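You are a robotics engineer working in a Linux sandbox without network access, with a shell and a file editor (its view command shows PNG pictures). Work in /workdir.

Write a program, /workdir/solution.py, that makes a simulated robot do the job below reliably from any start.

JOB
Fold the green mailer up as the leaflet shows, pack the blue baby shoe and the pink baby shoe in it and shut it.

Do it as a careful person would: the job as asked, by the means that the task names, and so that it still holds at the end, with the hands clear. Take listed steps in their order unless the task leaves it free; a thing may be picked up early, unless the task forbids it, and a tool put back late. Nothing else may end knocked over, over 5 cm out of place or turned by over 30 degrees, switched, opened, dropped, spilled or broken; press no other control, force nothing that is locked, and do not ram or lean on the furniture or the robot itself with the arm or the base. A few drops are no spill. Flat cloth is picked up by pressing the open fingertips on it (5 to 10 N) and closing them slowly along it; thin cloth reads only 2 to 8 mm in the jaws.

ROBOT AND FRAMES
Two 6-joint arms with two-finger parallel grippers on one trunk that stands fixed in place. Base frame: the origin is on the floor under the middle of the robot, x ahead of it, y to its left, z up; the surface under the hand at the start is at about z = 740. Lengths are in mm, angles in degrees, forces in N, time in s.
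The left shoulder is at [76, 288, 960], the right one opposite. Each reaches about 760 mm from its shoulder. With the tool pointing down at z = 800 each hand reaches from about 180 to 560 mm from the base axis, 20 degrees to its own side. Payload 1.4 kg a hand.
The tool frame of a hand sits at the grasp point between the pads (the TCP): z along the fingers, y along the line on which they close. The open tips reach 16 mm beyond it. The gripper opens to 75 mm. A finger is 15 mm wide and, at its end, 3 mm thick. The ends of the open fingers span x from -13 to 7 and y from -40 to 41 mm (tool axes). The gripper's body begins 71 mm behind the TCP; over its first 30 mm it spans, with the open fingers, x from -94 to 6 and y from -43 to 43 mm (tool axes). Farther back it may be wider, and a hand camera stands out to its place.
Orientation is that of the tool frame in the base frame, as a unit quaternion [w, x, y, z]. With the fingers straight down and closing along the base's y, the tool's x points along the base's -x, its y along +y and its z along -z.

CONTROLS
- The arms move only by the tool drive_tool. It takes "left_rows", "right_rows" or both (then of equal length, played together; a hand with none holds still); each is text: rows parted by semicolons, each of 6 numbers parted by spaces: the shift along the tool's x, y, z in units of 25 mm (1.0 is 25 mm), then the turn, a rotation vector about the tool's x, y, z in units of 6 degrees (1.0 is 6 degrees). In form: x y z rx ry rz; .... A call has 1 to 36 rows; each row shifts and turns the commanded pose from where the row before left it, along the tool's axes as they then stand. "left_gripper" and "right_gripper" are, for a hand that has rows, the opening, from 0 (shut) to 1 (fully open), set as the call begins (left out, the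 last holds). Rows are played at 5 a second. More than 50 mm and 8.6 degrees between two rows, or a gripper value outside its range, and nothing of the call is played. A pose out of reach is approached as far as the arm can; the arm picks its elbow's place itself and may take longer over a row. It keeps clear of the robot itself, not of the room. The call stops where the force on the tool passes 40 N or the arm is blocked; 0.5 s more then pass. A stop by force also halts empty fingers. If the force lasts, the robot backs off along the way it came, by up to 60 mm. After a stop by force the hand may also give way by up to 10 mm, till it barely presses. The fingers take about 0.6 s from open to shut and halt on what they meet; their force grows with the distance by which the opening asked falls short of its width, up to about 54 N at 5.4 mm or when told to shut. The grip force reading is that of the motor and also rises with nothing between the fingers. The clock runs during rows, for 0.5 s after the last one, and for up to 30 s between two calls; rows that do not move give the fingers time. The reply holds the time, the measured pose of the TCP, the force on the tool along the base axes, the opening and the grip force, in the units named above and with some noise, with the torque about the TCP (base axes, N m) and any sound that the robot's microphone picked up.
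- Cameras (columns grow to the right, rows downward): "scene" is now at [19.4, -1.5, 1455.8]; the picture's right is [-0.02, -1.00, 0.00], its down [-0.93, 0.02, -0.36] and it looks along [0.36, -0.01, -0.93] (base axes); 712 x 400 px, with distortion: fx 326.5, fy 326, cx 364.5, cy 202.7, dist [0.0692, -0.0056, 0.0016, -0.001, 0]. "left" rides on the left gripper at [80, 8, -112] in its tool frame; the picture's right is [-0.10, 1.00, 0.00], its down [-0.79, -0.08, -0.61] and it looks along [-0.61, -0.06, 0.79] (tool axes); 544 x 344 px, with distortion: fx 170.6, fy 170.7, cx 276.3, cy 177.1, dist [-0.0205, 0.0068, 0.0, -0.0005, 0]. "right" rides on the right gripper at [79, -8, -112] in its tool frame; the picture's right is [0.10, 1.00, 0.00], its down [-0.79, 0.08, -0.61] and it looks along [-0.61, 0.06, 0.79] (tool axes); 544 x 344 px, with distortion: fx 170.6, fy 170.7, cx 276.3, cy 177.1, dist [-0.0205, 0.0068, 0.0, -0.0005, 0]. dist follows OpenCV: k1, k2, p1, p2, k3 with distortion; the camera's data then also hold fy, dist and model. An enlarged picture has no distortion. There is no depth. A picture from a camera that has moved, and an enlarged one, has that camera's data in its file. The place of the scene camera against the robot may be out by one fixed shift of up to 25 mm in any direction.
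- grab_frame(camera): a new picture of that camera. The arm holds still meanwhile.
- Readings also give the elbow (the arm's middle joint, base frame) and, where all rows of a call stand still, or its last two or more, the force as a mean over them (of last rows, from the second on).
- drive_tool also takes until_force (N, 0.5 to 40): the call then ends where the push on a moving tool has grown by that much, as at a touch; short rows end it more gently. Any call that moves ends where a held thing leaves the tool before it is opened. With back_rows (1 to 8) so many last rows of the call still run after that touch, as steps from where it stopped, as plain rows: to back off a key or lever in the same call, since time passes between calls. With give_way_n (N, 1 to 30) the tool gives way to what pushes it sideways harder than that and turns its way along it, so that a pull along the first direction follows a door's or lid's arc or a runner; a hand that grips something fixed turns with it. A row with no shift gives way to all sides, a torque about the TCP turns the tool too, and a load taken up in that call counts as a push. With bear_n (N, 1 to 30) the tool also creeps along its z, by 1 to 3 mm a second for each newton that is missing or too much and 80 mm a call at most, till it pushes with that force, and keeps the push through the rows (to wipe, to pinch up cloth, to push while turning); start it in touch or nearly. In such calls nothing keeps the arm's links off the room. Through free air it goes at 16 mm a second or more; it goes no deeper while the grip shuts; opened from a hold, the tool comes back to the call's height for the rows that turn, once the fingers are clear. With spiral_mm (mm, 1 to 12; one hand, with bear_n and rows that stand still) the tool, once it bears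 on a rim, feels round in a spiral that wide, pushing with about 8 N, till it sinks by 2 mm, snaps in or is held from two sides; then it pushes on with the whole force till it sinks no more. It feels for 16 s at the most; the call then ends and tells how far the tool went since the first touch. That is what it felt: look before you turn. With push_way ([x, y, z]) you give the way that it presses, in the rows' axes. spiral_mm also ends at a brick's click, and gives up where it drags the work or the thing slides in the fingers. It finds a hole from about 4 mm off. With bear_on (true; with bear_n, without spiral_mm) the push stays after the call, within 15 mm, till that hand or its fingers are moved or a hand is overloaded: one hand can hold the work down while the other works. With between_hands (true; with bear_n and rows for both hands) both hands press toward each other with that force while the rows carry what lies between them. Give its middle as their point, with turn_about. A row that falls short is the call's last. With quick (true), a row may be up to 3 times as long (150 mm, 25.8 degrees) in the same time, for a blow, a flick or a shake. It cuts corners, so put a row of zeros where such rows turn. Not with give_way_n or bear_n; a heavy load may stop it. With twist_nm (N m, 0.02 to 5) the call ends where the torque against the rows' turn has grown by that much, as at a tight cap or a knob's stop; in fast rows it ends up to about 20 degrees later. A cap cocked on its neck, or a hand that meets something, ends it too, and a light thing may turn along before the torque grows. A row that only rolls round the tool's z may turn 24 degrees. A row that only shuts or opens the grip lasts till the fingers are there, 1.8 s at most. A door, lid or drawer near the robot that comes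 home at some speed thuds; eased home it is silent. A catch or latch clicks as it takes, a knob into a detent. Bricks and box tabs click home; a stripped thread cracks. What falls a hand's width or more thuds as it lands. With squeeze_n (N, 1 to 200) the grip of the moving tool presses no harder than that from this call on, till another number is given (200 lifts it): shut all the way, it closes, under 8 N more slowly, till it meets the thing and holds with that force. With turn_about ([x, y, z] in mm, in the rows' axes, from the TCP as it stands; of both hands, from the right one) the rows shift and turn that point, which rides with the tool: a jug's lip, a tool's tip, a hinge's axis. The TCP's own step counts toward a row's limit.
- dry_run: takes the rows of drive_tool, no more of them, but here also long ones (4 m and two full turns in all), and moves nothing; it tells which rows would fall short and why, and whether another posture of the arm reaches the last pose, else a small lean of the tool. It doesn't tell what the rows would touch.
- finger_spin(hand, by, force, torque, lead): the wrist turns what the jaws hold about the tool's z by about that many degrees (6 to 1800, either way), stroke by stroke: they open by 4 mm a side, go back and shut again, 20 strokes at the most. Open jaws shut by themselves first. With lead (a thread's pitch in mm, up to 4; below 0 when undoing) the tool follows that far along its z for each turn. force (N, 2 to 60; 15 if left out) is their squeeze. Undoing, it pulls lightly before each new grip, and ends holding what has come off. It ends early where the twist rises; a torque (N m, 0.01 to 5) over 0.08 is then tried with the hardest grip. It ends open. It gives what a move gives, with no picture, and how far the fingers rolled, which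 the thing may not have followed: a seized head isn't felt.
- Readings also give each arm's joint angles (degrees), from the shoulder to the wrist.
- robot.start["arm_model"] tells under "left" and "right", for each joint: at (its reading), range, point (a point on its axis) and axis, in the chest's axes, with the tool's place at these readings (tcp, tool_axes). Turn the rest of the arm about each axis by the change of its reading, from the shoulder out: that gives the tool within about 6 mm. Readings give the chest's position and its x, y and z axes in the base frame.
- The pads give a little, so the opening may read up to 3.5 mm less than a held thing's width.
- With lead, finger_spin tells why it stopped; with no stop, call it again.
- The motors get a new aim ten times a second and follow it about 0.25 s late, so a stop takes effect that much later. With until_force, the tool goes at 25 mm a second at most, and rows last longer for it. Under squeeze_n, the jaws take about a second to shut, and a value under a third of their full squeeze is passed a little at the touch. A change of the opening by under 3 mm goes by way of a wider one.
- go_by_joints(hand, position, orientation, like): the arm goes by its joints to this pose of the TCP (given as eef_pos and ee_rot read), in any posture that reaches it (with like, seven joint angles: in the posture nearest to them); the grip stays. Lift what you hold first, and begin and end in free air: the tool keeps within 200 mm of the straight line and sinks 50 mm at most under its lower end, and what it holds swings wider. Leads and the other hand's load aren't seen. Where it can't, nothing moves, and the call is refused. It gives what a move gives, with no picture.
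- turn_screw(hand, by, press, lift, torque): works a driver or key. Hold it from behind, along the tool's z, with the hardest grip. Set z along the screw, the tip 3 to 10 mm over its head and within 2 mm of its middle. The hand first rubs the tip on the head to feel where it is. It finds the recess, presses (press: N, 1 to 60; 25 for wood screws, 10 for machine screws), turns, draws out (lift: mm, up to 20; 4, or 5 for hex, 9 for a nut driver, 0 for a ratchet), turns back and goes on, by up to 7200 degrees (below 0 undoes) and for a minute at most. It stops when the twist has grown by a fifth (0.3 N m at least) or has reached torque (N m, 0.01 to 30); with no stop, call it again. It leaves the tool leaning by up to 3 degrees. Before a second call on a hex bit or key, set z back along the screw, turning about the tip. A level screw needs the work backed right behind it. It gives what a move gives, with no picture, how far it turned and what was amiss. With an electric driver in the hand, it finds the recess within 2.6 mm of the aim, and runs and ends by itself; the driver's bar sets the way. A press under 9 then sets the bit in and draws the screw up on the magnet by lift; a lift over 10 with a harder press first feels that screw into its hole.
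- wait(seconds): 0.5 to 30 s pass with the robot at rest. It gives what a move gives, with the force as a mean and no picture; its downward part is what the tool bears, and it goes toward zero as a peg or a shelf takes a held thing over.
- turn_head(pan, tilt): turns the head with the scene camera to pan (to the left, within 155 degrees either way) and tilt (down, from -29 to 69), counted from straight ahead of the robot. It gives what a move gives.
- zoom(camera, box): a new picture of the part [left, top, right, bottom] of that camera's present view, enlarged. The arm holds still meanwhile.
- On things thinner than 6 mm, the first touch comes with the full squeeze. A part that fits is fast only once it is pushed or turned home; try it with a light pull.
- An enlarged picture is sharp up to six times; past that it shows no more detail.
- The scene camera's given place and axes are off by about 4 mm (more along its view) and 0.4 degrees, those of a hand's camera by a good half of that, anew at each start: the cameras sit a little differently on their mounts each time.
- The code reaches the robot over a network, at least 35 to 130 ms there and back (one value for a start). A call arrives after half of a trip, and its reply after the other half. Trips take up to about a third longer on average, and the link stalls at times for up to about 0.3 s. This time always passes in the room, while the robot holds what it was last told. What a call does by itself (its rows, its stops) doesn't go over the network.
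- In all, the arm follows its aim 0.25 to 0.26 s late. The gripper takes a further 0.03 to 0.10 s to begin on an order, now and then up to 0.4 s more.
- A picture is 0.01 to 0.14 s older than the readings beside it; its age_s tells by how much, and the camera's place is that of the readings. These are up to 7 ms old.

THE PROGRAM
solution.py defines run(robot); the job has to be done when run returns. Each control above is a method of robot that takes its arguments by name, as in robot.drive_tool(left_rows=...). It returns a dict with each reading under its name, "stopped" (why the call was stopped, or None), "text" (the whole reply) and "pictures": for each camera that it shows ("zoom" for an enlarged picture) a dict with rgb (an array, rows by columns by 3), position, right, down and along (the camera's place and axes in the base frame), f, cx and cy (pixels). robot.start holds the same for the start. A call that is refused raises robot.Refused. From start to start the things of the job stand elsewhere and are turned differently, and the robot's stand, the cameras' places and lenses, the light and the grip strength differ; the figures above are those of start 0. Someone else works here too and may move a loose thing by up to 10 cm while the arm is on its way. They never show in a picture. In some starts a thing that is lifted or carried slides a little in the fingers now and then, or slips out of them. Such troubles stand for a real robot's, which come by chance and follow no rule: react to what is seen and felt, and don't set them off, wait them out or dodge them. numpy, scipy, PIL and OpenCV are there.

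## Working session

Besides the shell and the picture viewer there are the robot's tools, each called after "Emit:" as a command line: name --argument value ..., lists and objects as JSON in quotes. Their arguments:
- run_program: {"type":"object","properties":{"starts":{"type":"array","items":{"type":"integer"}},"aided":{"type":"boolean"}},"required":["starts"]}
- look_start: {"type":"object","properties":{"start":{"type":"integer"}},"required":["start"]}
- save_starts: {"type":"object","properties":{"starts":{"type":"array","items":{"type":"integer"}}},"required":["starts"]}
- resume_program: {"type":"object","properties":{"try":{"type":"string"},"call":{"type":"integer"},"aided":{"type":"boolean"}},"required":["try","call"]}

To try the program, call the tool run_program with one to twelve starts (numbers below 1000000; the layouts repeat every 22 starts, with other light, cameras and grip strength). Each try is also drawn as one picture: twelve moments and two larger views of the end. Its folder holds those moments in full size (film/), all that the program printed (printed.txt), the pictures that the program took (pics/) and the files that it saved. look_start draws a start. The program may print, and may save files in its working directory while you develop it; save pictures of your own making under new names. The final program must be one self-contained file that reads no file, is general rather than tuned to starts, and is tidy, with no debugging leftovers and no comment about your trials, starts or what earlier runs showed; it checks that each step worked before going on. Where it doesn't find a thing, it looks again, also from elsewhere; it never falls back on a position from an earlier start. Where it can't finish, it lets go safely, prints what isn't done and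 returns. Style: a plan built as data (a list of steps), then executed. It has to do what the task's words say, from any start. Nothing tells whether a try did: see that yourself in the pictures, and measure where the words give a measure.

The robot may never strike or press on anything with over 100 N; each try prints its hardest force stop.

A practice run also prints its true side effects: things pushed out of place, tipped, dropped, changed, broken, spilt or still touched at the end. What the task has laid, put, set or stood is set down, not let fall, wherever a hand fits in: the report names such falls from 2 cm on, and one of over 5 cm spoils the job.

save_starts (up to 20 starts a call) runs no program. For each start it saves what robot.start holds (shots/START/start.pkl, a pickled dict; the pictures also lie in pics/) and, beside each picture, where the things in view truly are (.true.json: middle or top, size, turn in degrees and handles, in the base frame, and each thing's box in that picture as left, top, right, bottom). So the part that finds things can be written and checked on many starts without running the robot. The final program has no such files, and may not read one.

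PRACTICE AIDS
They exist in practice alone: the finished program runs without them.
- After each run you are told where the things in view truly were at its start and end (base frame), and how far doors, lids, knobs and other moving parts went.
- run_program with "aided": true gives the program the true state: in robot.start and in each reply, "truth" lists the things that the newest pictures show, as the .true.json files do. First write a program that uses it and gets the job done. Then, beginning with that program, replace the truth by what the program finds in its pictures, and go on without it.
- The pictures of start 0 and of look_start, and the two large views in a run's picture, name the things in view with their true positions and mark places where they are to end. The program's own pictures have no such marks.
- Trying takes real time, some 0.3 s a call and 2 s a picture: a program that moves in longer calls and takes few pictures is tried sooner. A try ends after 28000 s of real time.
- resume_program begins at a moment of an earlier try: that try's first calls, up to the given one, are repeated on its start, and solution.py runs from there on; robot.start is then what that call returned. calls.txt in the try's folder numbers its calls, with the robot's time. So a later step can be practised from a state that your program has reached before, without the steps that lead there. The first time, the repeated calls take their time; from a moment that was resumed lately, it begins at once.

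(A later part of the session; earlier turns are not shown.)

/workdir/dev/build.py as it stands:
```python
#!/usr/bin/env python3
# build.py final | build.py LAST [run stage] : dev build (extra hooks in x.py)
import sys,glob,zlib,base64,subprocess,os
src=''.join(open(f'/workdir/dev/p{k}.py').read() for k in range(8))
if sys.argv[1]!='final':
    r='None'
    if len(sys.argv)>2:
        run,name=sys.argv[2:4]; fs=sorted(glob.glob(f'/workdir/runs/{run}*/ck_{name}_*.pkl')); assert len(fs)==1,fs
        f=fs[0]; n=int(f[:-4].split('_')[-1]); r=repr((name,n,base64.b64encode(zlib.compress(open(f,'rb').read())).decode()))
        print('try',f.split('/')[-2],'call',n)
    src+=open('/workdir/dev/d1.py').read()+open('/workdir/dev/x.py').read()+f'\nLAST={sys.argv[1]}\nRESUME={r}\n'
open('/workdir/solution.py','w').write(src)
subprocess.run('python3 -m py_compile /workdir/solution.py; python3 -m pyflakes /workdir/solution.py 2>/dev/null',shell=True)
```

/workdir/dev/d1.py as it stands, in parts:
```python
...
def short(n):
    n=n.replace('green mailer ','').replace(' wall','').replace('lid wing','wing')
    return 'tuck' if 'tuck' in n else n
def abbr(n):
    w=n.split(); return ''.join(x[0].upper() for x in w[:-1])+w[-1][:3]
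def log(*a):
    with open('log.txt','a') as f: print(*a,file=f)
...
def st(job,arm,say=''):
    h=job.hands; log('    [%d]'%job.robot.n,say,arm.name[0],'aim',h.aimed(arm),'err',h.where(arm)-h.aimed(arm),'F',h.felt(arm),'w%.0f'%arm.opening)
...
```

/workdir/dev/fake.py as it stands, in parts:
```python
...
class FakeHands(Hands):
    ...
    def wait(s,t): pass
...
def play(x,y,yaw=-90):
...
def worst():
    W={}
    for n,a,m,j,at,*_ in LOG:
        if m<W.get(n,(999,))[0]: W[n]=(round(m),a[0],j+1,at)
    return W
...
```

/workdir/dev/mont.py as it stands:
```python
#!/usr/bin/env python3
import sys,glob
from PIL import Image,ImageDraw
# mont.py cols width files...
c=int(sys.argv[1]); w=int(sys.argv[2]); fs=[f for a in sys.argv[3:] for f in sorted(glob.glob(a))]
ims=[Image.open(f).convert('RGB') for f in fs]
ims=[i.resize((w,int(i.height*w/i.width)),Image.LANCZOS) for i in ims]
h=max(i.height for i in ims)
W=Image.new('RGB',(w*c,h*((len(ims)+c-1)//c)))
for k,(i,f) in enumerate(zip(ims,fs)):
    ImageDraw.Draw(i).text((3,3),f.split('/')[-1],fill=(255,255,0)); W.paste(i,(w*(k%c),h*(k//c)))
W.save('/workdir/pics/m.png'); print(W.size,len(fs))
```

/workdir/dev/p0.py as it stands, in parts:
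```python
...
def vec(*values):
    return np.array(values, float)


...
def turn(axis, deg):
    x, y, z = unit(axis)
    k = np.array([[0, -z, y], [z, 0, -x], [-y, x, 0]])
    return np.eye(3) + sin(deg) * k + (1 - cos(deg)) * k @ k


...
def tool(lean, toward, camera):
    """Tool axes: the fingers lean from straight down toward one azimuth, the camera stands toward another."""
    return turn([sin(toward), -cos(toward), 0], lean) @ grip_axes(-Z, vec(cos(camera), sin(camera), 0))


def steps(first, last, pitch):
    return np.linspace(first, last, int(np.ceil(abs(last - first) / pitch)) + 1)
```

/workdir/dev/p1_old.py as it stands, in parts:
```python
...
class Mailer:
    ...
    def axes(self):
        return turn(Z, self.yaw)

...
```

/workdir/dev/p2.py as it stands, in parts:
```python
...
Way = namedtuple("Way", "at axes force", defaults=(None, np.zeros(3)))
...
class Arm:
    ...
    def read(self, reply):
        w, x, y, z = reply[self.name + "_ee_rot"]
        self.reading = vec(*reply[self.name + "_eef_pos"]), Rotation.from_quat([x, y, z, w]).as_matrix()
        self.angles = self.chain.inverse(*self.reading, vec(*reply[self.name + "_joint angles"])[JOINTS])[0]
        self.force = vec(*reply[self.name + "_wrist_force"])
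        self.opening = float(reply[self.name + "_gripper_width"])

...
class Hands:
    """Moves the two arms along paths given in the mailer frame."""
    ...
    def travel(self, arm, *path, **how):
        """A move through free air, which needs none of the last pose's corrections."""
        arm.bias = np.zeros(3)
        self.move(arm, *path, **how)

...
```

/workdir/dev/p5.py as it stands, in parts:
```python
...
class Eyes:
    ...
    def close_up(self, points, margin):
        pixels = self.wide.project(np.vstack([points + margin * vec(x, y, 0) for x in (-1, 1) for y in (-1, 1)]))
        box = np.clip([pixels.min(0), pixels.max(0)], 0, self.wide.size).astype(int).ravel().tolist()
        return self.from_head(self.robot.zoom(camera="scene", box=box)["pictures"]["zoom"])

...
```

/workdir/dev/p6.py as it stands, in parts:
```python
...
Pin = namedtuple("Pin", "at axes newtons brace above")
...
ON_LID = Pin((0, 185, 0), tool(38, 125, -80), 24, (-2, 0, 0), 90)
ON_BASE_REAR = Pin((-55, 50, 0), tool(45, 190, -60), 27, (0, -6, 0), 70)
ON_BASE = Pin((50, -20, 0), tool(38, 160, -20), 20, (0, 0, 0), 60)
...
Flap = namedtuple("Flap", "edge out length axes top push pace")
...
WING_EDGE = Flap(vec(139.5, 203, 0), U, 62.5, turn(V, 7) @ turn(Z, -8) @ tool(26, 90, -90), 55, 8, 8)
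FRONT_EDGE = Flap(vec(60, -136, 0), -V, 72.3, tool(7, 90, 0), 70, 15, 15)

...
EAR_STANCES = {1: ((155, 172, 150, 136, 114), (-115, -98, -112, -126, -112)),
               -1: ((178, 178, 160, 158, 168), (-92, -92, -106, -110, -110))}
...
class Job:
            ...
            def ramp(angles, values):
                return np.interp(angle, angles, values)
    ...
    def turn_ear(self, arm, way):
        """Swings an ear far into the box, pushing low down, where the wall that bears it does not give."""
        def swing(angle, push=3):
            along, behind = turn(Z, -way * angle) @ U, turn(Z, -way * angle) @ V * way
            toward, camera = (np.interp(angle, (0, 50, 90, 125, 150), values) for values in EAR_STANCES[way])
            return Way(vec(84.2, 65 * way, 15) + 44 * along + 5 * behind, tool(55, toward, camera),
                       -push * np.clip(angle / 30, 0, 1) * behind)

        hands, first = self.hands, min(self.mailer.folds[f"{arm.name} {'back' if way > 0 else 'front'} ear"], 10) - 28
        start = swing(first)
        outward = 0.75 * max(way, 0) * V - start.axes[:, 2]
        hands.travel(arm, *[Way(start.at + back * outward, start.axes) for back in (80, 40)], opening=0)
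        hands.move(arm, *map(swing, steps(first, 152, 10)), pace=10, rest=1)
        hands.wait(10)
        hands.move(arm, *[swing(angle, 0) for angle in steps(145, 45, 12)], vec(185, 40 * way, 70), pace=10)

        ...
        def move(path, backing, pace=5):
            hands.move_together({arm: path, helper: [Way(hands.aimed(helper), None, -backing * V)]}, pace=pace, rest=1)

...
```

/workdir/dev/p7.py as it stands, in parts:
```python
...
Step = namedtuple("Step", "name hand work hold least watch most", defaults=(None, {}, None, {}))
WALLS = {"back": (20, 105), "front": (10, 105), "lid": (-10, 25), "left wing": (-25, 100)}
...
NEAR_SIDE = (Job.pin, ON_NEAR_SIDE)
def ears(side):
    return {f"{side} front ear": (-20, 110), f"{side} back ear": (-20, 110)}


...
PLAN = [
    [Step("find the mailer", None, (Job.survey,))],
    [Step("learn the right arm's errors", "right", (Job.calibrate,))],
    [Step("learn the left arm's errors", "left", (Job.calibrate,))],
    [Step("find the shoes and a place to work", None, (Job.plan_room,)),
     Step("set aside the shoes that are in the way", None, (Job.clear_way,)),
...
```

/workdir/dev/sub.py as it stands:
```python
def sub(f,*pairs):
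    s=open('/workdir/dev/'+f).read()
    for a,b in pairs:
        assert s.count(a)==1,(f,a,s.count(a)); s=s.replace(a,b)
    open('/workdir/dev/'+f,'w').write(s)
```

```bash
cd /workdir/dev
cat > x.py <<'E'
ATTEMPTS=1
def turn_ear(self, arm, way):
    def swing(angle, push=3):
        along, behind = turn(Z, -way * angle) @ U, turn(Z, -way * angle) @ V * way
        toward, camera = (np.interp(angle, (0, 50, 90, 125, 150), values) for values in EAR_STANCES[way])
        return Way(vec(84.2, 65 * way, 15) + 44 * along + 5 * behind, tool(55, toward, camera),
                   -push * np.clip(angle / 30, 0, 1) * behind)
    hands, first = self.hands, min(self.mailer.folds[f"{arm.name} {'back' if way > 0 else 'front'} ear"], 10) - 28
    start = swing(first)
    outward = 0.75 * max(way, 0) * V - start.axes[:, 2]
    def see(s):
        st(self,arm,s); self.eyes.close_up(self.mailer.origin+np.array([[90*arm.side,50,40]])@self.mailer.axes.T,130); 
        log('      ',{abbr(short(k)):round(v['now']) for k,v in self.robot.truth.items() if 'now' in v and k in self.robot.fresh and ('back' in k or 'lid' in k)})
        self.robot.grab_frame(camera=arm.name)
    hands.travel(arm, *[Way(start.at + back * outward, start.axes) for back in (80, 40)], opening=0); see('near')
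    hands.move(arm, swing(first), pace=10, rest=1); see('start')
    for a in (0,25,50,75,100,125,152):
        hands.move(arm, *map(swing, steps(first, a, 10)), pace=10, rest=1); first=a; see(a)
    hands.move(arm, *[swing(angle, 0) for angle in steps(145, 90, 12)], pace=10); see('90')
    hands.move(arm, *[swing(angle, 0) for angle in steps(90, 45, 12)], vec(185, 40 * way, 70), pace=10); see('out')
def prepare(job):
    PLAN[11]=[Step("ear", "right", (turn_ear, 1), NEAR_SIDE, {"right back ear": 80}, {**WALLS, **ears("right")})]
E
./build.py 12 080_start17 11
```

```text
try 080_start17 call 277
```

Emit:
resume_program --try "080_start17" --call 277 --aided true

```text
start 17: the program ran to its end; ended at 624 s after 55 calls; force stops 0; side effects: none; picture: runs/081_start17/film.png
truly, at the start (base frame, mm): green mailer middle [486.0, 44.0, 741.0], turned 129.0 degrees; blue baby shoe middle [528.0, 386.0, 768.0], turned -147.0 degrees; green mailer inside top [483.0, 41.0, 743.0], turned 129.0 degrees; pink baby shoe middle [592.0, -239.0, 768.0], turned 32.0 degrees; yellow duster middle [455.0, -500.0, 757.0]; green mailer tuck flap middle [257.0, -141.0, 741.0], turned to -0.0 degrees (shut 90.0, open 0.0); green mailer left lid wing middle [397.0, -163.0, 741.0], turned to 0.0 degrees (shut 90.0, open 0.0); green mailer right inner wall middle [358.0, 203.0, 741.0], turned to 0.0 degrees (shut 90.0, open 0.0); green mailer right wall top middle [383.0, 172.0, 741.0], turned to 0.0 degrees (shut 90.0, open 0.0); green mailer lid middle [331.0, -82.0, 741.0], turned to -0.0 degrees (shut 90.0, open 0.0); green mailer left back ear middle [481.0, -107.0, 741.0], turned to 0.0 degrees (shut 90.0, open 0.0); green mailer right outer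 wall middle [408.0, 141.0, 741.0], turned to 0.0 degrees (shut 90.0, open 0.0)
truly, at the end (base frame, mm): green mailer middle [402.0, 14.0, 742.0], turned -92.0 degrees; blue baby shoe middle [476.0, 383.0, 768.0], turned 180.0 degrees; green mailer inside top [406.0, 14.0, 743.0], turned -92.0 degrees; pink baby shoe middle [482.0, -342.0, 768.0], turned 0.0 degrees; yellow duster middle [455.0, -500.0, 757.0]; green mailer left inner wall middle [408.0, 217.0, 752.0], turned to 14.8 degrees (shut 90.0, open 0.0); green mailer left front ear middle [334.0, 129.0, 776.0], turned to -10.9 degrees (shut 90.0, open 0.0); green mailer right inner wall middle [395.0, -189.0, 750.0], turned to 13.0 degrees (shut 90.0, open 0.0); green mailer left wall top middle [407.0, 179.0, 742.0], turned to 1.2 degrees (shut 90.0, open 0.0); green mailer left outer wall middle [405.0, 139.0, 742.0], turned to -0.0 degrees (shut 90.0, open 0.0); green mailer right wall top middle [397.0, -151.0, 742.0], turned to 0.5 degrees (shut 90.0, open 0.0); green mailer right front ear middle [327.0, -97.0, 776.0], turned to -10.9 degrees (shut 90.0, open 0.0); green mailer left back ear middle [488.0, 125.0, 771.0], turned to 0.1 degrees (shut 90.0, open 0.0); green mailer left lid wing middle [535.0, 113.0, 860.0], turned to 19.0 degrees (shut 90.0, open 0.0); green mailer right outer wall middle [398.0, -111.0, 741.0], turned to 0.0 degrees (shut 90.0, open 0.0)
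truly, parts that move: green mailer tuck flap turns from 90 (shut) to 0 (open) degrees: -0 at the start, -0 to 0.3 on the way, 0.2 at the end; green mailer left lid wing turns from 90 (shut) to 0 (open) degrees: 0 at the start, 0 to 42.1 on the way, 19 at the end; green mailer right inner wall turns from 90 (shut) to 0 (open) degrees: 0 at the start, -0.1 to 36.6 on the way, 13 at the end; green mailer right wall top turns from 90 (shut) to 0 (open) degrees: 0 at the start, -0.1 to 13.7 on the way, 0.5 at the end; green mailer lid turns from 90 (shut) to 0 (open) degrees: -0 at the start, -0.1 to 8.3 on the way, 0.1 at the end; green mailer left back ear turns from 90 (shut) to 0 (open) degrees: 0 at the start, -14.9 to 0.2 on the way, 0.1 at the end; green mailer right outer wall turns from 90 (shut) to 0 (open) degrees: 0 at the start, -0.1 to 0 on the way, 0 at the end; green mailer right front ear turns from 90 (shut) to 0 (open) degrees: -0 at the start, -24.8 to 0.5 on the way, -10.9 at the end
Trouble in the step 'ear': it measures right back ear 62 degrees.
gave up at 11
```

```bash
cd /workdir/dev; cut -c1-170 ../runs/081_start17/log.txt; ls ../runs/081_start17/pics | grep png | tail -30 | tr '\n' ' '
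```

```text
    [287] near r aim [148.3 109.   37.9] err [-0.2 -7.3  1.9] F [ 0.3 -0.3  2. ] w0
       {'RBear': -1, 'Rwin': 0, 'Lwin': 19, 'bac': 83, 'LBear': -1}
    [290] start r aim [118.6  92.9  15. ] err [ 0.7 -3.7  2.7] F [0.7 0.4 1.1] w0
       {'RBear': -1, 'Rwin': 0, 'Lwin': 19, 'bac': 83, 'LBear': -1}
    [293] 0 r aim [128.2  70.   15. ] err [ 0.3 -2.6 -1.4] F [-0.6  3.5 -3.4] w0
       {'RBear': 12, 'Rwin': 0, 'bac': 84, 'LBear': -1}
    [296] 25 r aim [126.2  50.9  15. ] err [-0.8 -1.7  0.5] F [-0.7 -0.   0.6] w0
       {'RBear': 26, 'Rwin': 0, 'bac': 87, 'LBear': -1}
    [299] 50 r aim [116.3  34.5  15. ] err [-1.5 -2.2  2.1] F [1.3 1.  0.3] w0
       {'RBear': 48, 'Rwin': 0, 'bac': 87, 'LBear': -1}
    [302] 75 r aim [100.4  23.8  15. ] err [ -3.6 -16.1   0.8] F [ 0.8 -0.2 -2.3] w0
       {'RBear': 75, 'Rwin': 0, 'bac': 83, 'LBear': -1}
    [305] 100 r aim [81.5 20.8 15. ] err [-3.1 -8.3  0. ] F [ 0.3  1.  -1.6] w0
       {'RBear': 88, 'bac': 72, 'LBear': -1}
    [308] 125 r aim [63.1 26.1 15. ] err [-2.2 -4.3  1.6] F [ 1.4 -1.4  1.8] w0
       {'RBear': 97, 'bac': 57, 'LBear': -1}
    [311] 152 r aim [47.7 39.9 15. ] err [-2.1  0.1  3.4] F [ 0.8 -1.  -2.8] w0
       {'RBear': 121, 'bac': 44, 'LBear': 0}
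    [314] 90 r aim [89.2 21.  15. ] err [1.4 4.9 2. ] F [-0.2 -2.1 -0.1] w0
       {'RBear': 64, 'bac': 53, 'LBear': 0}
    [317] out r aim [185.  40.  70.] err [ 1.1 -0.1 -3.8] F [ 0.3  0.4 -2.1] w0
       {'RBear': 63, 'Rwin': 0, 'Lwin': 19, 'LBear': 0}
  FAILED ear :: it measures right back ear 62 degrees [] [321 588s] 406,24,268 d(4,10,-0) bac=59/57 RBear=62/63 Lwin=25/19
    [321]  l aim [145.4  -0.9   3.2] err [ 8.7 -4.1 -6.7] F [-0.7  1.7 23.5] w0
    [321]  r aim [230.3 -20.6 125. ] err [-3.7 -0.   1.7] F [0.6 3.4 0.9] w0
    peek  [322 588s] 406,24,268 d(4,10,-0)
320_zoom.png 330_zoom.png 332_zoom.png 333_right.png 335_zoom.png 336_right.png 338_zoom.png 339_right.png 341_zoom.png 342_right.png 344_zoom.png 345_right.png 347_zoom.png 348_right.png 350_zoom.png 351_right.png 353_zoom.png 354_right.png 356_zoom.png 357_right.png 359_zoom.png 360_right.png 363_zoom.png 364_right.png 366_zoom.png 367_zoom.png 373_zoom.png 
```

```bash
cd /workdir/dev; P=../runs/081_start17/pics; python3 mont.py 3 620 $P/344_zoom.png $P/347_zoom.png $P/350_zoom.png $P/353_zoom.png $P/356_zoom.png $P/354_right.png  $P/345_right.png $P/348_right.png $P/351_right.png
```

```text
(1860, 1176) 9
```

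View /workdir/pics/m.png

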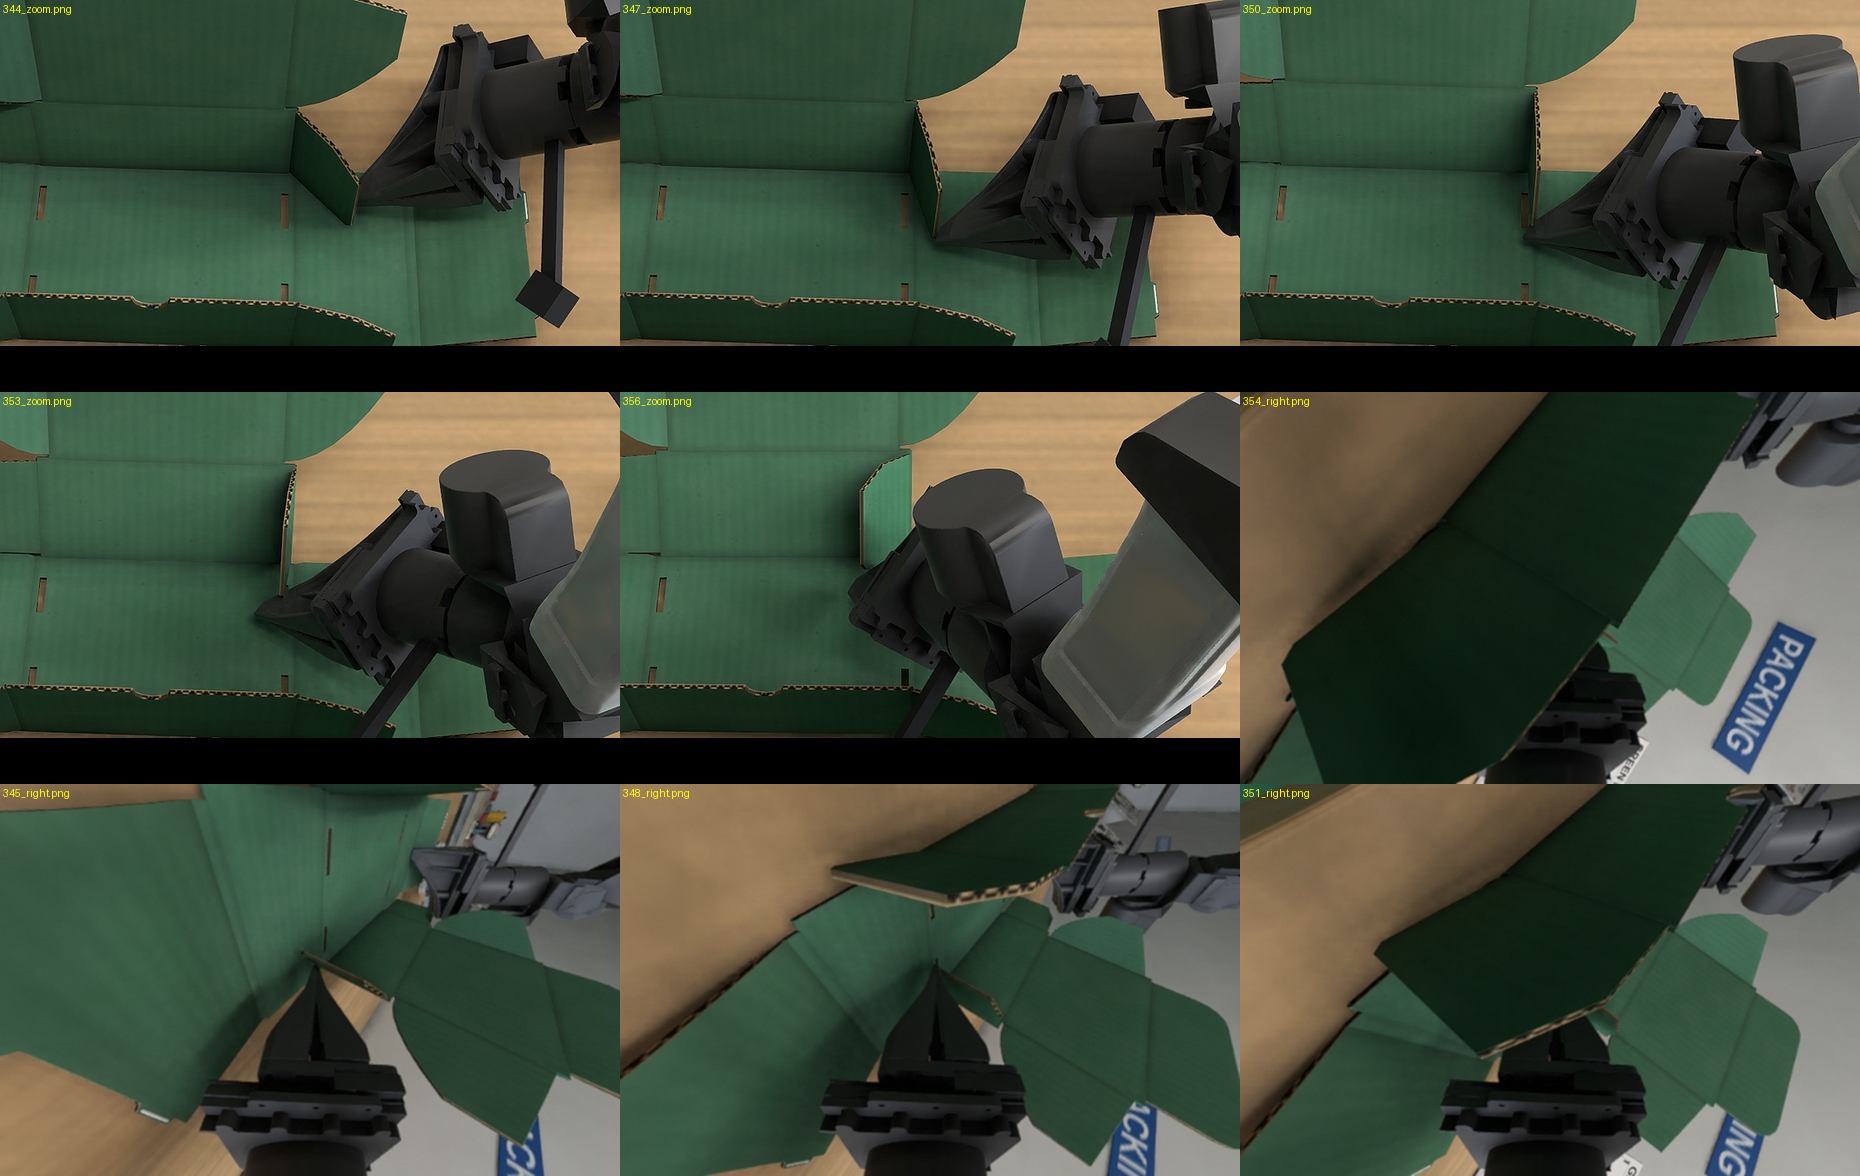

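```bash
cd /workdir/dev; cat > x.py <<'E'
ATTEMPTS=1
def turn_ear(self, arm, way):
    def swing(angle, push=2):
        along, behind = turn(Z, -way * angle) @ U, turn(Z, -way * angle) @ V * way
        toward, camera = (np.interp(angle, (0, 50, 90, 125, 150), values) for values in EAR_STANCES[way])
        return Way(vec(84.2, 65 * way, 15) + 35 * along + 5 * behind, tool(55, toward, camera),
                   -push * np.clip(angle / 30, 0, 1) * behind)
    hands, first = self.hands, min(self.mailer.folds[f"{arm.name} {'back' if way > 0 else 'front'} ear"], 10) - 35
    start = swing(first)
    outward = 0.75 * max(way, 0) * V - start.axes[:, 2]
    def see(s):
        st(self,arm,s); self.eyes.close_up(self.mailer.origin+np.array([[90*arm.side,50,40]])@self.mailer.axes.T,130); 
        log('      ',{abbr(short(k)):round(v['now']) for k,v in self.robot.truth.items() if 'now' in v and k in self.robot.fresh and ('back' in k or 'front' in k)})
    hands.travel(arm, *[Way(start.at + back * outward, start.axes) for back in (80, 40)], opening=0)
    hands.move(arm, swing(first), pace=10, rest=1)
    for a in (50,75,100,125,152):
        hands.move(arm, *map(swing, steps(first, a, 10)), pace=10, rest=1); first=a; see(a)
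    hands.wait(10)
    hands.move(arm, *[swing(angle, 0) for angle in steps(145, 45, 12)], vec(185, 40 * way, 70), pace=10)
def prepare(job):
    PLAN[11]=[Step("ear", s, (turn_ear, 1), NEAR_SIDE, {s+" back ear": 50}, {**WALLS, **ears(s)}) for s in ('right','left')]
E
./build.py 12 080_start17 11
```

```text
try 080_start17 call 277
```

Emit:
resume_program --try "080_start17" --call 277 --aided true

```text
start 17: the program ran to its end; ended at 651 s after 48 calls; force stops 0; side effects: shoe mailer right side is still touched; picture: runs/082_start17/film.png
truly, at the start (base frame, mm): green mailer middle [486.0, 44.0, 741.0], turned 129.0 degrees; blue baby shoe middle [528.0, 386.0, 768.0], turned -147.0 degrees; green mailer inside top [483.0, 41.0, 743.0], turned 129.0 degrees; pink baby shoe middle [592.0, -239.0, 768.0], turned 32.0 degrees; yellow duster middle [455.0, -500.0, 757.0]; green mailer tuck flap middle [257.0, -141.0, 741.0], turned to -0.0 degrees (shut 90.0, open 0.0); green mailer left lid wing middle [397.0, -163.0, 741.0], turned to 0.0 degrees (shut 90.0, open 0.0); green mailer right inner wall middle [358.0, 203.0, 741.0], turned to 0.0 degrees (shut 90.0, open 0.0); green mailer right wall top middle [383.0, 172.0, 741.0], turned to 0.0 degrees (shut 90.0, open 0.0); green mailer lid middle [331.0, -82.0, 741.0], turned to -0.0 degrees (shut 90.0, open 0.0); green mailer left back ear middle [481.0, -107.0, 741.0], turned to 0.0 degrees (shut 90.0, open 0.0); green mailer right outer wall middle [408.0, 141.0, 741.0], turned to 0.0 degrees (shut 90.0, open 0.0)
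truly, at the end (base frame, mm): green mailer middle [402.0, 14.0, 741.0], turned -92.0 degrees; blue baby shoe middle [476.0, 383.0, 768.0], turned 180.0 degrees; green mailer inside top [406.0, 14.0, 743.0], turned -92.0 degrees; pink baby shoe middle [482.0, -342.0, 768.0], turned 0.0 degrees; green mailer right wall top middle [396.0, -151.0, 741.0], turned to 1.2 degrees (shut 90.0, open 0.0); green mailer right inner wall middle [395.0, -189.0, 750.0], turned to 13.0 degrees (shut 90.0, open 0.0); green mailer right outer wall middle [398.0, -111.0, 741.0], turned to -0.1 degrees (shut 90.0, open 0.0); green mailer right front ear middle [327.0, -97.0, 776.0], turned to -10.8 degrees (shut 90.0, open 0.0); green mailer right back ear middle [450.0, -75.0, 785.0], turned to 84.5 degrees (shut 90.0, open 0.0); green mailer left inner wall middle [408.0, 217.0, 751.0], turned to 14.8 degrees (shut 90.0, open 0.0); green mailer left wall top middle [407.0, 179.0, 742.0], turned to 1.0 degrees (shut 90.0, open 0.0); green mailer right lid wing middle [514.0, -94.0, 867.0], turned to 0.1 degrees (shut 90.0, open 0.0); green mailer front wall middle [336.0, 16.0, 778.0], turned to 87.1 degrees (shut 90.0, open 0.0); green mailer left front ear middle [334.0, 130.0, 776.0], turned to -10.8 degrees (shut 90.0, open 0.0); green mailer back wall middle [480.0, 12.0, 775.0], turned to 67.6 degrees (shut 90.0, open 0.0); green mailer left outer wall middle [405.0, 139.0, 741.0], turned to -0.0 degrees (shut 90.0, open 0.0)
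truly, parts that move: green mailer tuck flap turns from 90 (shut) to 0 (open) degrees: -0 at the start, -0 to -0 on the way, -0 at the end; green mailer left lid wing turns from 90 (shut) to 0 (open) degrees: 0 at the start, 0 to 19.1 on the way, 19 at the end; green mailer right inner wall turns from 90 (shut) to 0 (open) degrees: 0 at the start, 0 to 13 on the way, 13 at the end; green mailer right wall top turns from 90 (shut) to 0 (open) degrees: 0 at the start, 0 to 1.2 on the way, 1.2 at the end; green mailer lid turns from 90 (shut) to 0 (open) degrees: -0 at the start, -0 to 0.7 on the way, 0.7 at the end; green mailer left back ear turns from 90 (shut) to 0 (open) degrees: 0 at the start, -1.2 to 141.5 on the way, 84.1 at the end; green mailer right outer wall turns from 90 (shut) to 0 (open) degrees: 0 at the start, -0.1 to 0 on the way, -0.1 at the end; green mailer right back ear turns from 90 (shut) to 0 (open) degrees: -1.2 at the start, -1.2 to 142.5 on the way, 84.5 at the end
```

```bash
cd /workdir/dev; cut -c1-170 ../runs/082_start17/log.txt
```

```text
    [288] 50 r aim [110.5  41.4  15. ] err [0.2 2.3 1.4] F [ 1.1 -0.6  1.4] w0
       {'RBear': 41, 'RFear': -11, 'LFear': -11, 'bac': 91, 'LBear': -1}
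    [290] 75 r aim [98.1 32.5 15. ] err [-1.8 -9.4 -0.6] F [ 0.6  3.2 -1.5] w0
       {'RBear': 74, 'RFear': -11, 'LFear': -11, 'bac': 86, 'LBear': -1}
    [292] 100 r aim [83.  29.7 15. ] err [-2.1 -9.4 -1.3] F [ 0.5  1.2 -2. ] w0
       {'RBear': 95, 'RFear': -11, 'LFear': -11, 'fro': 87, 'bac': 81, 'LBear': -1}
    [294] 125 r aim [68.2 33.5 15. ] err [-1.9 -5.5  0.3] F [1.4 0.2 0.7] w0
       {'RBear': 116, 'RFear': -11, 'LFear': -11, 'fro': 87, 'bac': 78, 'LBear': -1}
    [296] 152 r aim [55.6 44.2 15. ] err [-4.4  0.1  4.9] F [ 0.5 -1.5 -2. ] w0
       {'RBear': 142, 'RFear': -11, 'LFear': -11, 'fro': 87, 'bac': 68, 'LBear': -1}
ear [301 593s] 406,24,268 d(4,10,-0) bac=63/63 RBear=85/142 Lwin=24/19
    [312] 50 l aim [110.5  41.4  15. ] err [3.9 5.5 3.4] F [-0.2  0.   1.7] w0
       {'RBear': 85, 'RFear': -11, 'LFear': -11, 'bac': 89, 'LBear': 33}
    [314] 75 l aim [98.1 32.5 15. ] err [ 0.4 -4.8  2.7] F [ 0.6  2.4 -1.9] w0
       {'RBear': 85, 'RFear': -11, 'LFear': -11, 'bac': 87, 'LBear': 69}
    [316] 100 l aim [83.  29.7 15. ] err [ 1.2 -3.3  1.8] F [ 1.  1. -2.] w0
       {'RBear': 85, 'RFear': -11, 'LFear': -11, 'bac': 83, 'LBear': 90}
    [318] 125 l aim [68.2 33.5 15. ] err [ 0.8 -3.   1.2] F [ 0.2  0.6 -1.6] w0
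       {'RBear': 85, 'RFear': -11, 'LFear': -11, 'fro': 87, 'bac': 81, 'LBear': 114}
    [320] 152 l aim [55.6 44.2 15. ] err [-0.   2.4  5.1] F [ 0.5 -1.6 -2.8] w0
       {'RBear': 85, 'RFear': -11, 'LFear': -11, 'fro': 87, 'bac': 68, 'LBear': 142}
ear [325 651s] 406,24,268 d(4,10,-0) bac=68/68 RBear=85/84 LBear=85/142
```

```bash
cd /workdir/dev; sed -n 95,200p p5.py; grep -hE "front [0-9]|front flap" ../runs/080_start*/log.txt | cut -c1-200; grep -h "slip" ../runs/0[6-8]*/printed.txt | sort | uniq -c; sed -n 283,298p p6.py
```

```text
# ---------------------------------------------------------------- room on the table

MIDDLE = 65 * V  # the point of the blank that it takes least room to turn about
HOME = vec(398, 10)  # where both arms reach the mailer best
# Outlines in the mailer frame: where the hands come down to a shoe's height, and where they go at all.
LOW_ZONE = vec((235, -205), (305, -150), (335, -45), (305, 40), (285, 150), (90, 335), (-90, 335), (-280, 285),
               (-280, 100), (-335, -45), (-305, -150), (-235, -205))
HIGH_ZONE = vec((400, -100), (380, 100), (260, 135), (140, 230), (72, 320))


def along_outline(corners, pitch=12):
    return np.vstack([np.linspace(a, b, int(np.linalg.norm(b - a) / pitch) + 2) for a, b in zip(corners, corners[1:])])


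def pose_of(mailer):
    return vec(*(mailer.origin + mailer.axes @ MIDDLE)[:2], mailer.yaw)


def blank_at(pose):
    return Mailer(*(pose[:2] - (turn(Z, pose[2]) @ MIDDLE)[:2]), pose[2])


def shoe_axis(shoe):
    return shoe.at + np.outer([-33, 0, 33], turn(Z, shoe.heading) @ U)


class Room:
    """The table's edges and the things on it that have to stay where they are."""

    def __init__(self, picture, blank, shoes):
        top = TopView(picture)
        own = np.zeros(picture.rgb.shape[:2], np.float32)
        for shoe in shoes:
            pixels, out = shoe_outline(picture, *shoe.at[:2], shoe.heading)
            cv2.fillPoly(own, [(pixels + 16 * out).astype(np.int32)], 1)
        on_blank = ndimage.binary_dilation(panel_at((top.POINTS - blank.origin) @ blank.axes) >= 0, iterations=4)
        self.front = top.XS[(top.table[:, np.abs(top.YS + 50) < 380].mean(1) > 0.2).argmax()] - top.CELL / 2
        self.left = top.YS[top.table[(top.XS > self.front) & (top.XS < 650)].mean(0) > 0.3].max()
        taken = ~top.table & ~on_blank & (picture.sample(own, picture.project(top.POINTS)) == 0)
        taken &= (top.XS[:, None] > self.front + 16) & (top.YS < self.left - 16)
        self.gaps = self.gaps_to(ndimage.binary_opening(taken, iterations=2))

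    @staticmethod
    def gaps_to(taken):
        return (ndimage.distance_transform_edt(~taken) - ndimage.distance_transform_edt(taken)) * TopView.CELL

    @staticmethod
    def cells(points):
        cells = np.round((points[..., :2] - TopView.POINTS[0, 0, :2]) / TopView.CELL).astype(int)
        return tuple(np.moveaxis(np.clip(cells, 0, np.subtract(TopView.POINTS.shape[:2], 1)), -1, 0))

    def gap(self, points):
        return self.gaps[self.cells(points)].min()

    def work_place(self, home):
        """The place nearest to home that has room for the hands."""
        def cost(place):
            gap = self.gap(place.origin[:2] + along_outline(HIGH_ZONE) @ place.axes[:2, :2].T)
            return np.hypot(place.x - home[0], (place.y - home[1]) / 2) + 4 * max(0, 20 - gap)

        places = [Mailer(home[0] + dx, home[1] + dy, -90) for dx in range(-25, 1, 5) for dy in range(0, 71, 10)]
        return min(places, key=cost)

    @staticmethod
    def swept(route):
        """The points of the blank's rim, pose by pose along a route."""
        rim = RIMS.at[RIMS.crease < 0][::3] - MIDDLE
        poses = np.vstack([np.linspace(a, b, int(np.abs((b - a) / (20, 20, 5)).max()) + 2) for a, b in zip(route, route[1:])])
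        return np.array([rim[:, :2] @ turn(Z, pose[2])[:2, :2].T + pose[:2] for pose in poses])

    def route(self, blank, goal, shoes):
        """Poses that take the blank to a spot, turn it there and take it on to its goal, touching nothing."""
        def cost(route):
            points = self.swept(route)
            crossed = sum(cdist(points.reshape(-1, 2), shoe_axis(shoe)[:, :2]).min() < 40 for shoe in shoes)
            tight = (np.maximum(45 - self.gaps[self.cells(points)].min(1), 0) ** 2).sum()
            length = np.linalg.norm(np.diff(route, axis=0)[:, :2], axis=1).sum()
            return length + 120 * crossed + tight / 5 + 3 * max(0, self.front + 110 - route[1, 0])

        first, last = pose_of(blank), pose_of(goal)
        first[2] = last[2] - wrap(last[2] - first[2])
        spots = [first[:2], last[:2]] + [(x, y) for x in range(360, 500, 20) for y in range(-80, 160, 20)]
        return min((np.array([first, (*spot, first[2]), (*spot, last[2]), last]) for spot in spots), key=cost)

    def needed(self, route):
        """For each cell, how far it is from the room that the blank's route and the folding hands need."""
        goal, taken = blank_at(route[-1]), np.zeros(self.gaps.shape, np.uint8)
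        cv2.fillPoly(taken, [np.column_stack(self.cells(goal.origin[:2] + LOW_ZONE @ goal.axes[:2, :2].T)[::-1])], 1)
        taken[self.cells(self.swept(route))] = 1
        return self.gaps_to(ndimage.binary_fill_holes(ndimage.binary_closing(taken, iterations=4)))

    def free_spot(self, needed, shoe, others, foot):
        """The nearest spot where a shoe, pointing ahead or back, is out of the way and in easy reach of an arm's foot."""
        spots = TopView.POINTS[::2, ::2].reshape(-1, 3)
        ends = spots[:, None] + np.outer([-33, 0, 33], U)
        room = np.min([needed[self.cells(ends)].min(1) - 30, self.gaps[self.cells(ends)].min(1) - 65,
                       spots[:, 0] - self.front - 65, self.left - spots[:, 1] - 35,
                       120 - np.abs(np.linalg.norm((spots - foot)[:, :2], axis=1) - 300),
                       *(np.linalg.norm(spots - other.at, axis=1) - 130 for other in others)], 0)
        best = np.argmin(np.linalg.norm(spots - shoe.at, axis=1) + 8 * np.maximum(12 - room, 0))
        if room[best] < -10:
            raise Failed(f"there is no room to put the {shoe.colour} shoe aside")
        return spots[best]
  front 282.0 left 564.0 route [[477.0, 134.0, -76.0], [460.0, 80.0, -76.0], [460.0, 80.0, -90.0], [453.0, 32.0, -90.0]] gap 26 [('blue', [544.0, 462.0], 180), ('pink', [525.0, -244.0], 3)]
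lift the edge of the front flap [231 392s] 385,35,-89 d(-11,-0,1) fro=26/29
  front 190.0 left 368.0 route [[474.0, -92.0, 19.0], [446.0, 7.0, 19.0], [446.0, 7.0, -90.0], [446.0, 7.0, -90.0]] gap 85 [('blue', [337.0, 277.0], 317), ('pink', [300.0, -523.0], 338)]
  FAILED lift the edge of the front flap :: it measures front 10 degrees [] [206 361s] 381,8,-90 d(-5,5,-0) fro=10/10
lift the edge of the front flap [237 416s] 379,9,-90 d(-5,5,-0) fro=34/34
  front 294.0 left 572.0 route [[439.0, 12.0, -231.0], [440.0, 40.0, -231.0], [440.0, 40.0, -90.0], [467.0, 21.0, -90.0]] gap 88 [('pink', [592.0, -228.0], 33), ('blue', [534.0, 391.0], 35)]
  FAILED lift the edge of the front flap :: a move was cut short (left hand out of reach, approached as far as the arm can: row 1 (row 1: the arm would meet the other arm; short by 8.0 mm and 0. ['wit
  front 226.0 left 568.0 route [[477.0, 140.0, -189.0], [477.0, 140.0, -189.0], [477.0, 140.0, -90.0], [438.0, 1.0, -90.0]] gap 43 [('pink', [331.0, -252.0], 218), ('blue', [469.0, 490.0], 14)]
  FAILED lift the edge of the front flap :: it measures front 2 degrees [] [228 396s] 370,9,270 d(-17,2,0)
  FAILED lift the edge of the front flap :: it measures front 2 degrees [] [260 451s] 371,11,270 d(-17,3,1)
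  front 242.0 left 420.0 route [[436.0, -28.0, 53.0], [436.0, -28.0, 53.0], [436.0, -28.0, -90.0], [464.0, 12.0, -90.0]] gap 96 [('pink', [344.0, -345.0], 199), ('blue', [443.0, 264.0], 251)]
  FAILED lift the edge of the front flap :: it measures front 1 degrees [] [220 385s] 396,17,-90 d(1,3,-0)
lift the edge of the front flap [252 440s] 395,19,-91 d(1,3,-1) fro=30/30
  front 194.0 left 524.0 route [[395.0, 131.0, -5.0], [395.0, 131.0, -5.0], [395.0, 131.0, -90.0], [443.0, 68.0, -90.0]] gap 65 [('pink', [373.0, -287.0], 342), ('blue', [328.0, 473.0], 385)]
  FAILED lift the edge of the front flap :: it measures front 6 degrees [] [227 406s] 372,74,-90 d(4,9,0) fro=6/4
lift the edge of the front flap [258 462s] 372,75,-90 d(5,9,-0) fro=34/34
  front 198.0 left 524.0 route [[471.0, 155.0, -51.0], [471.0, 155.0, -51.0], [471.0, 155.0, -90.0], [446.0, 88.0, -90.0]] gap 44 [('blue', [449.0, 400.0], 69), ('pink', [425.0, -328.0], 337)]
  FAILED lift the edge of the front flap :: it measures front 3 degrees [] [183 330s] 380,95,-89 d(7,10,-0) fro=3/2
lift the edge of the front flap [215 388s] 380,96,-89 d(7,10,1) fro=31/31
  front 166.0 left 504.0 route [[473.0, 93.0, -121.0], [460.0, 140.0, -121.0], [460.0, 140.0, -90.0], [422.0, 68.0, -90.0]] gap 16 [('pink', [354.0, -295.0], 64), ('blue', [277.0, 449.0], 39)]
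  FAILED lift the edge of the front flap :: it measures front 3 degrees [] [217 368s] 362,81,-91 d(-19,-9,0) fro=3/2
lift the edge of the front flap [248 423s] 362,81,-91 d(-19,-10,-0) fro=31/31
        hands.move(arm, vec(152, 210, floor), vec(114, 210, floor), pace=8, rest=1)
        hands.move(arm, *map(swing, steps(2, 95, 6)), pace=15, rest=1)
        hands.move(arm, *map(swing, steps(95, 45, 6)), swing(45).at - 70 * axes[:, 2], pace=15)

    def bend(self, arm, swing, first, top, last, pace):
        """Bends a crease far past square and dwells there, since card springs back by two fifths."""
        self.hands.move(arm, *map(swing, steps(first, top, 7)), pace=pace, rest=1)
        self.hands.wait(10)
        self.hands.move(arm, *map(swing, steps(top, last, 7)), pace=pace)

    def fold_back(self, arm):
        def swing(angle):
            def ramp(angles, values):
                return np.interp(angle, angles, values)
            at = vec(ramp((80, 110), (100, 55)), 63.7, 0) + ramp((110, 145), (146, 90)) * ray(V, angle) + 7 * ray(V, angle - 90)
            return Way(at, tool(ramp((85, 130), (68, 35)), ramp((60, 90), (160, 178)), ramp((60, 90), (-110, -92))))
```

```bash
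cd /workdir/dev; cat > e1.py <<'E'
from sub import sub
sub('p6.py',
('''            return Way(vec(84.2, 65 * way, 15) + 44 * along + 5 * behind, tool(55, toward, camera),
''','''            height = np.interp(angle, (100, 135), (15, 9))
            return Way(vec(84.2, 65 * way, height) + 36 * along + 5 * behind, tool(55, toward, camera),
'''),
('''        def swing(angle, push=3):
            along''','''        def swing(angle, push=2.5):
            along'''),
('''ear"], 10) - 28''','''ear"], 10) - 35'''),
('steps(first, 152, 10)','steps(first, 154, 10)'),
('ramp((110, 145), (146, 90))','ramp((110, 140), (146, 73))'),
('ON_BASE_REAR = Pin((-55, 50, 0)','ON_BASE_REAR = Pin((-48, 50, 0)'),
('FRONT_EDGE = Flap(vec(60,','FRONT_EDGE = Flap(vec(62,'),
)
E
python3 e1.py; cat > t18.py <<'E'
exec(open('fake.py').read().split("if __name__")[0])
for x,y in ((375,90),(402,10),(380,0)):
    play(x,y); print(x,y)
    for k,v in worst().items():
        if v[0]<14: print('%-55s'%k,*v)
print(Hands(R).left.chain.limits)
E
python3 t18.py
```

```text
375 90
park                                                    6 l 4 [ 312.5  119.3 1001.6]
fold the back wall up                                   6 l 4 [467.9 284.6 888.6]
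fold the left front ear in                              10 l 4 [331.3 352.3 864.2]
fold the left wing                                      4 l 6 [351.1 294.4 875.9]
fold the tuck                                           2 l 4 [459.1 250.7 857.3]
402 10
park                                                    6 l 4 [ 312.5  119.3 1001.6]
380 0
park                                                    6 l 4 [ 312.5  119.3 1001.6]
fold the tuck                                           11 r 4 [424.  -21.7 937.7]
[[-148.  173.]
 [ -88.  118.]
 [   2.  175.]
 [ -88.   88.]
 [   2.  178.]
 [-118.  118.]]
```

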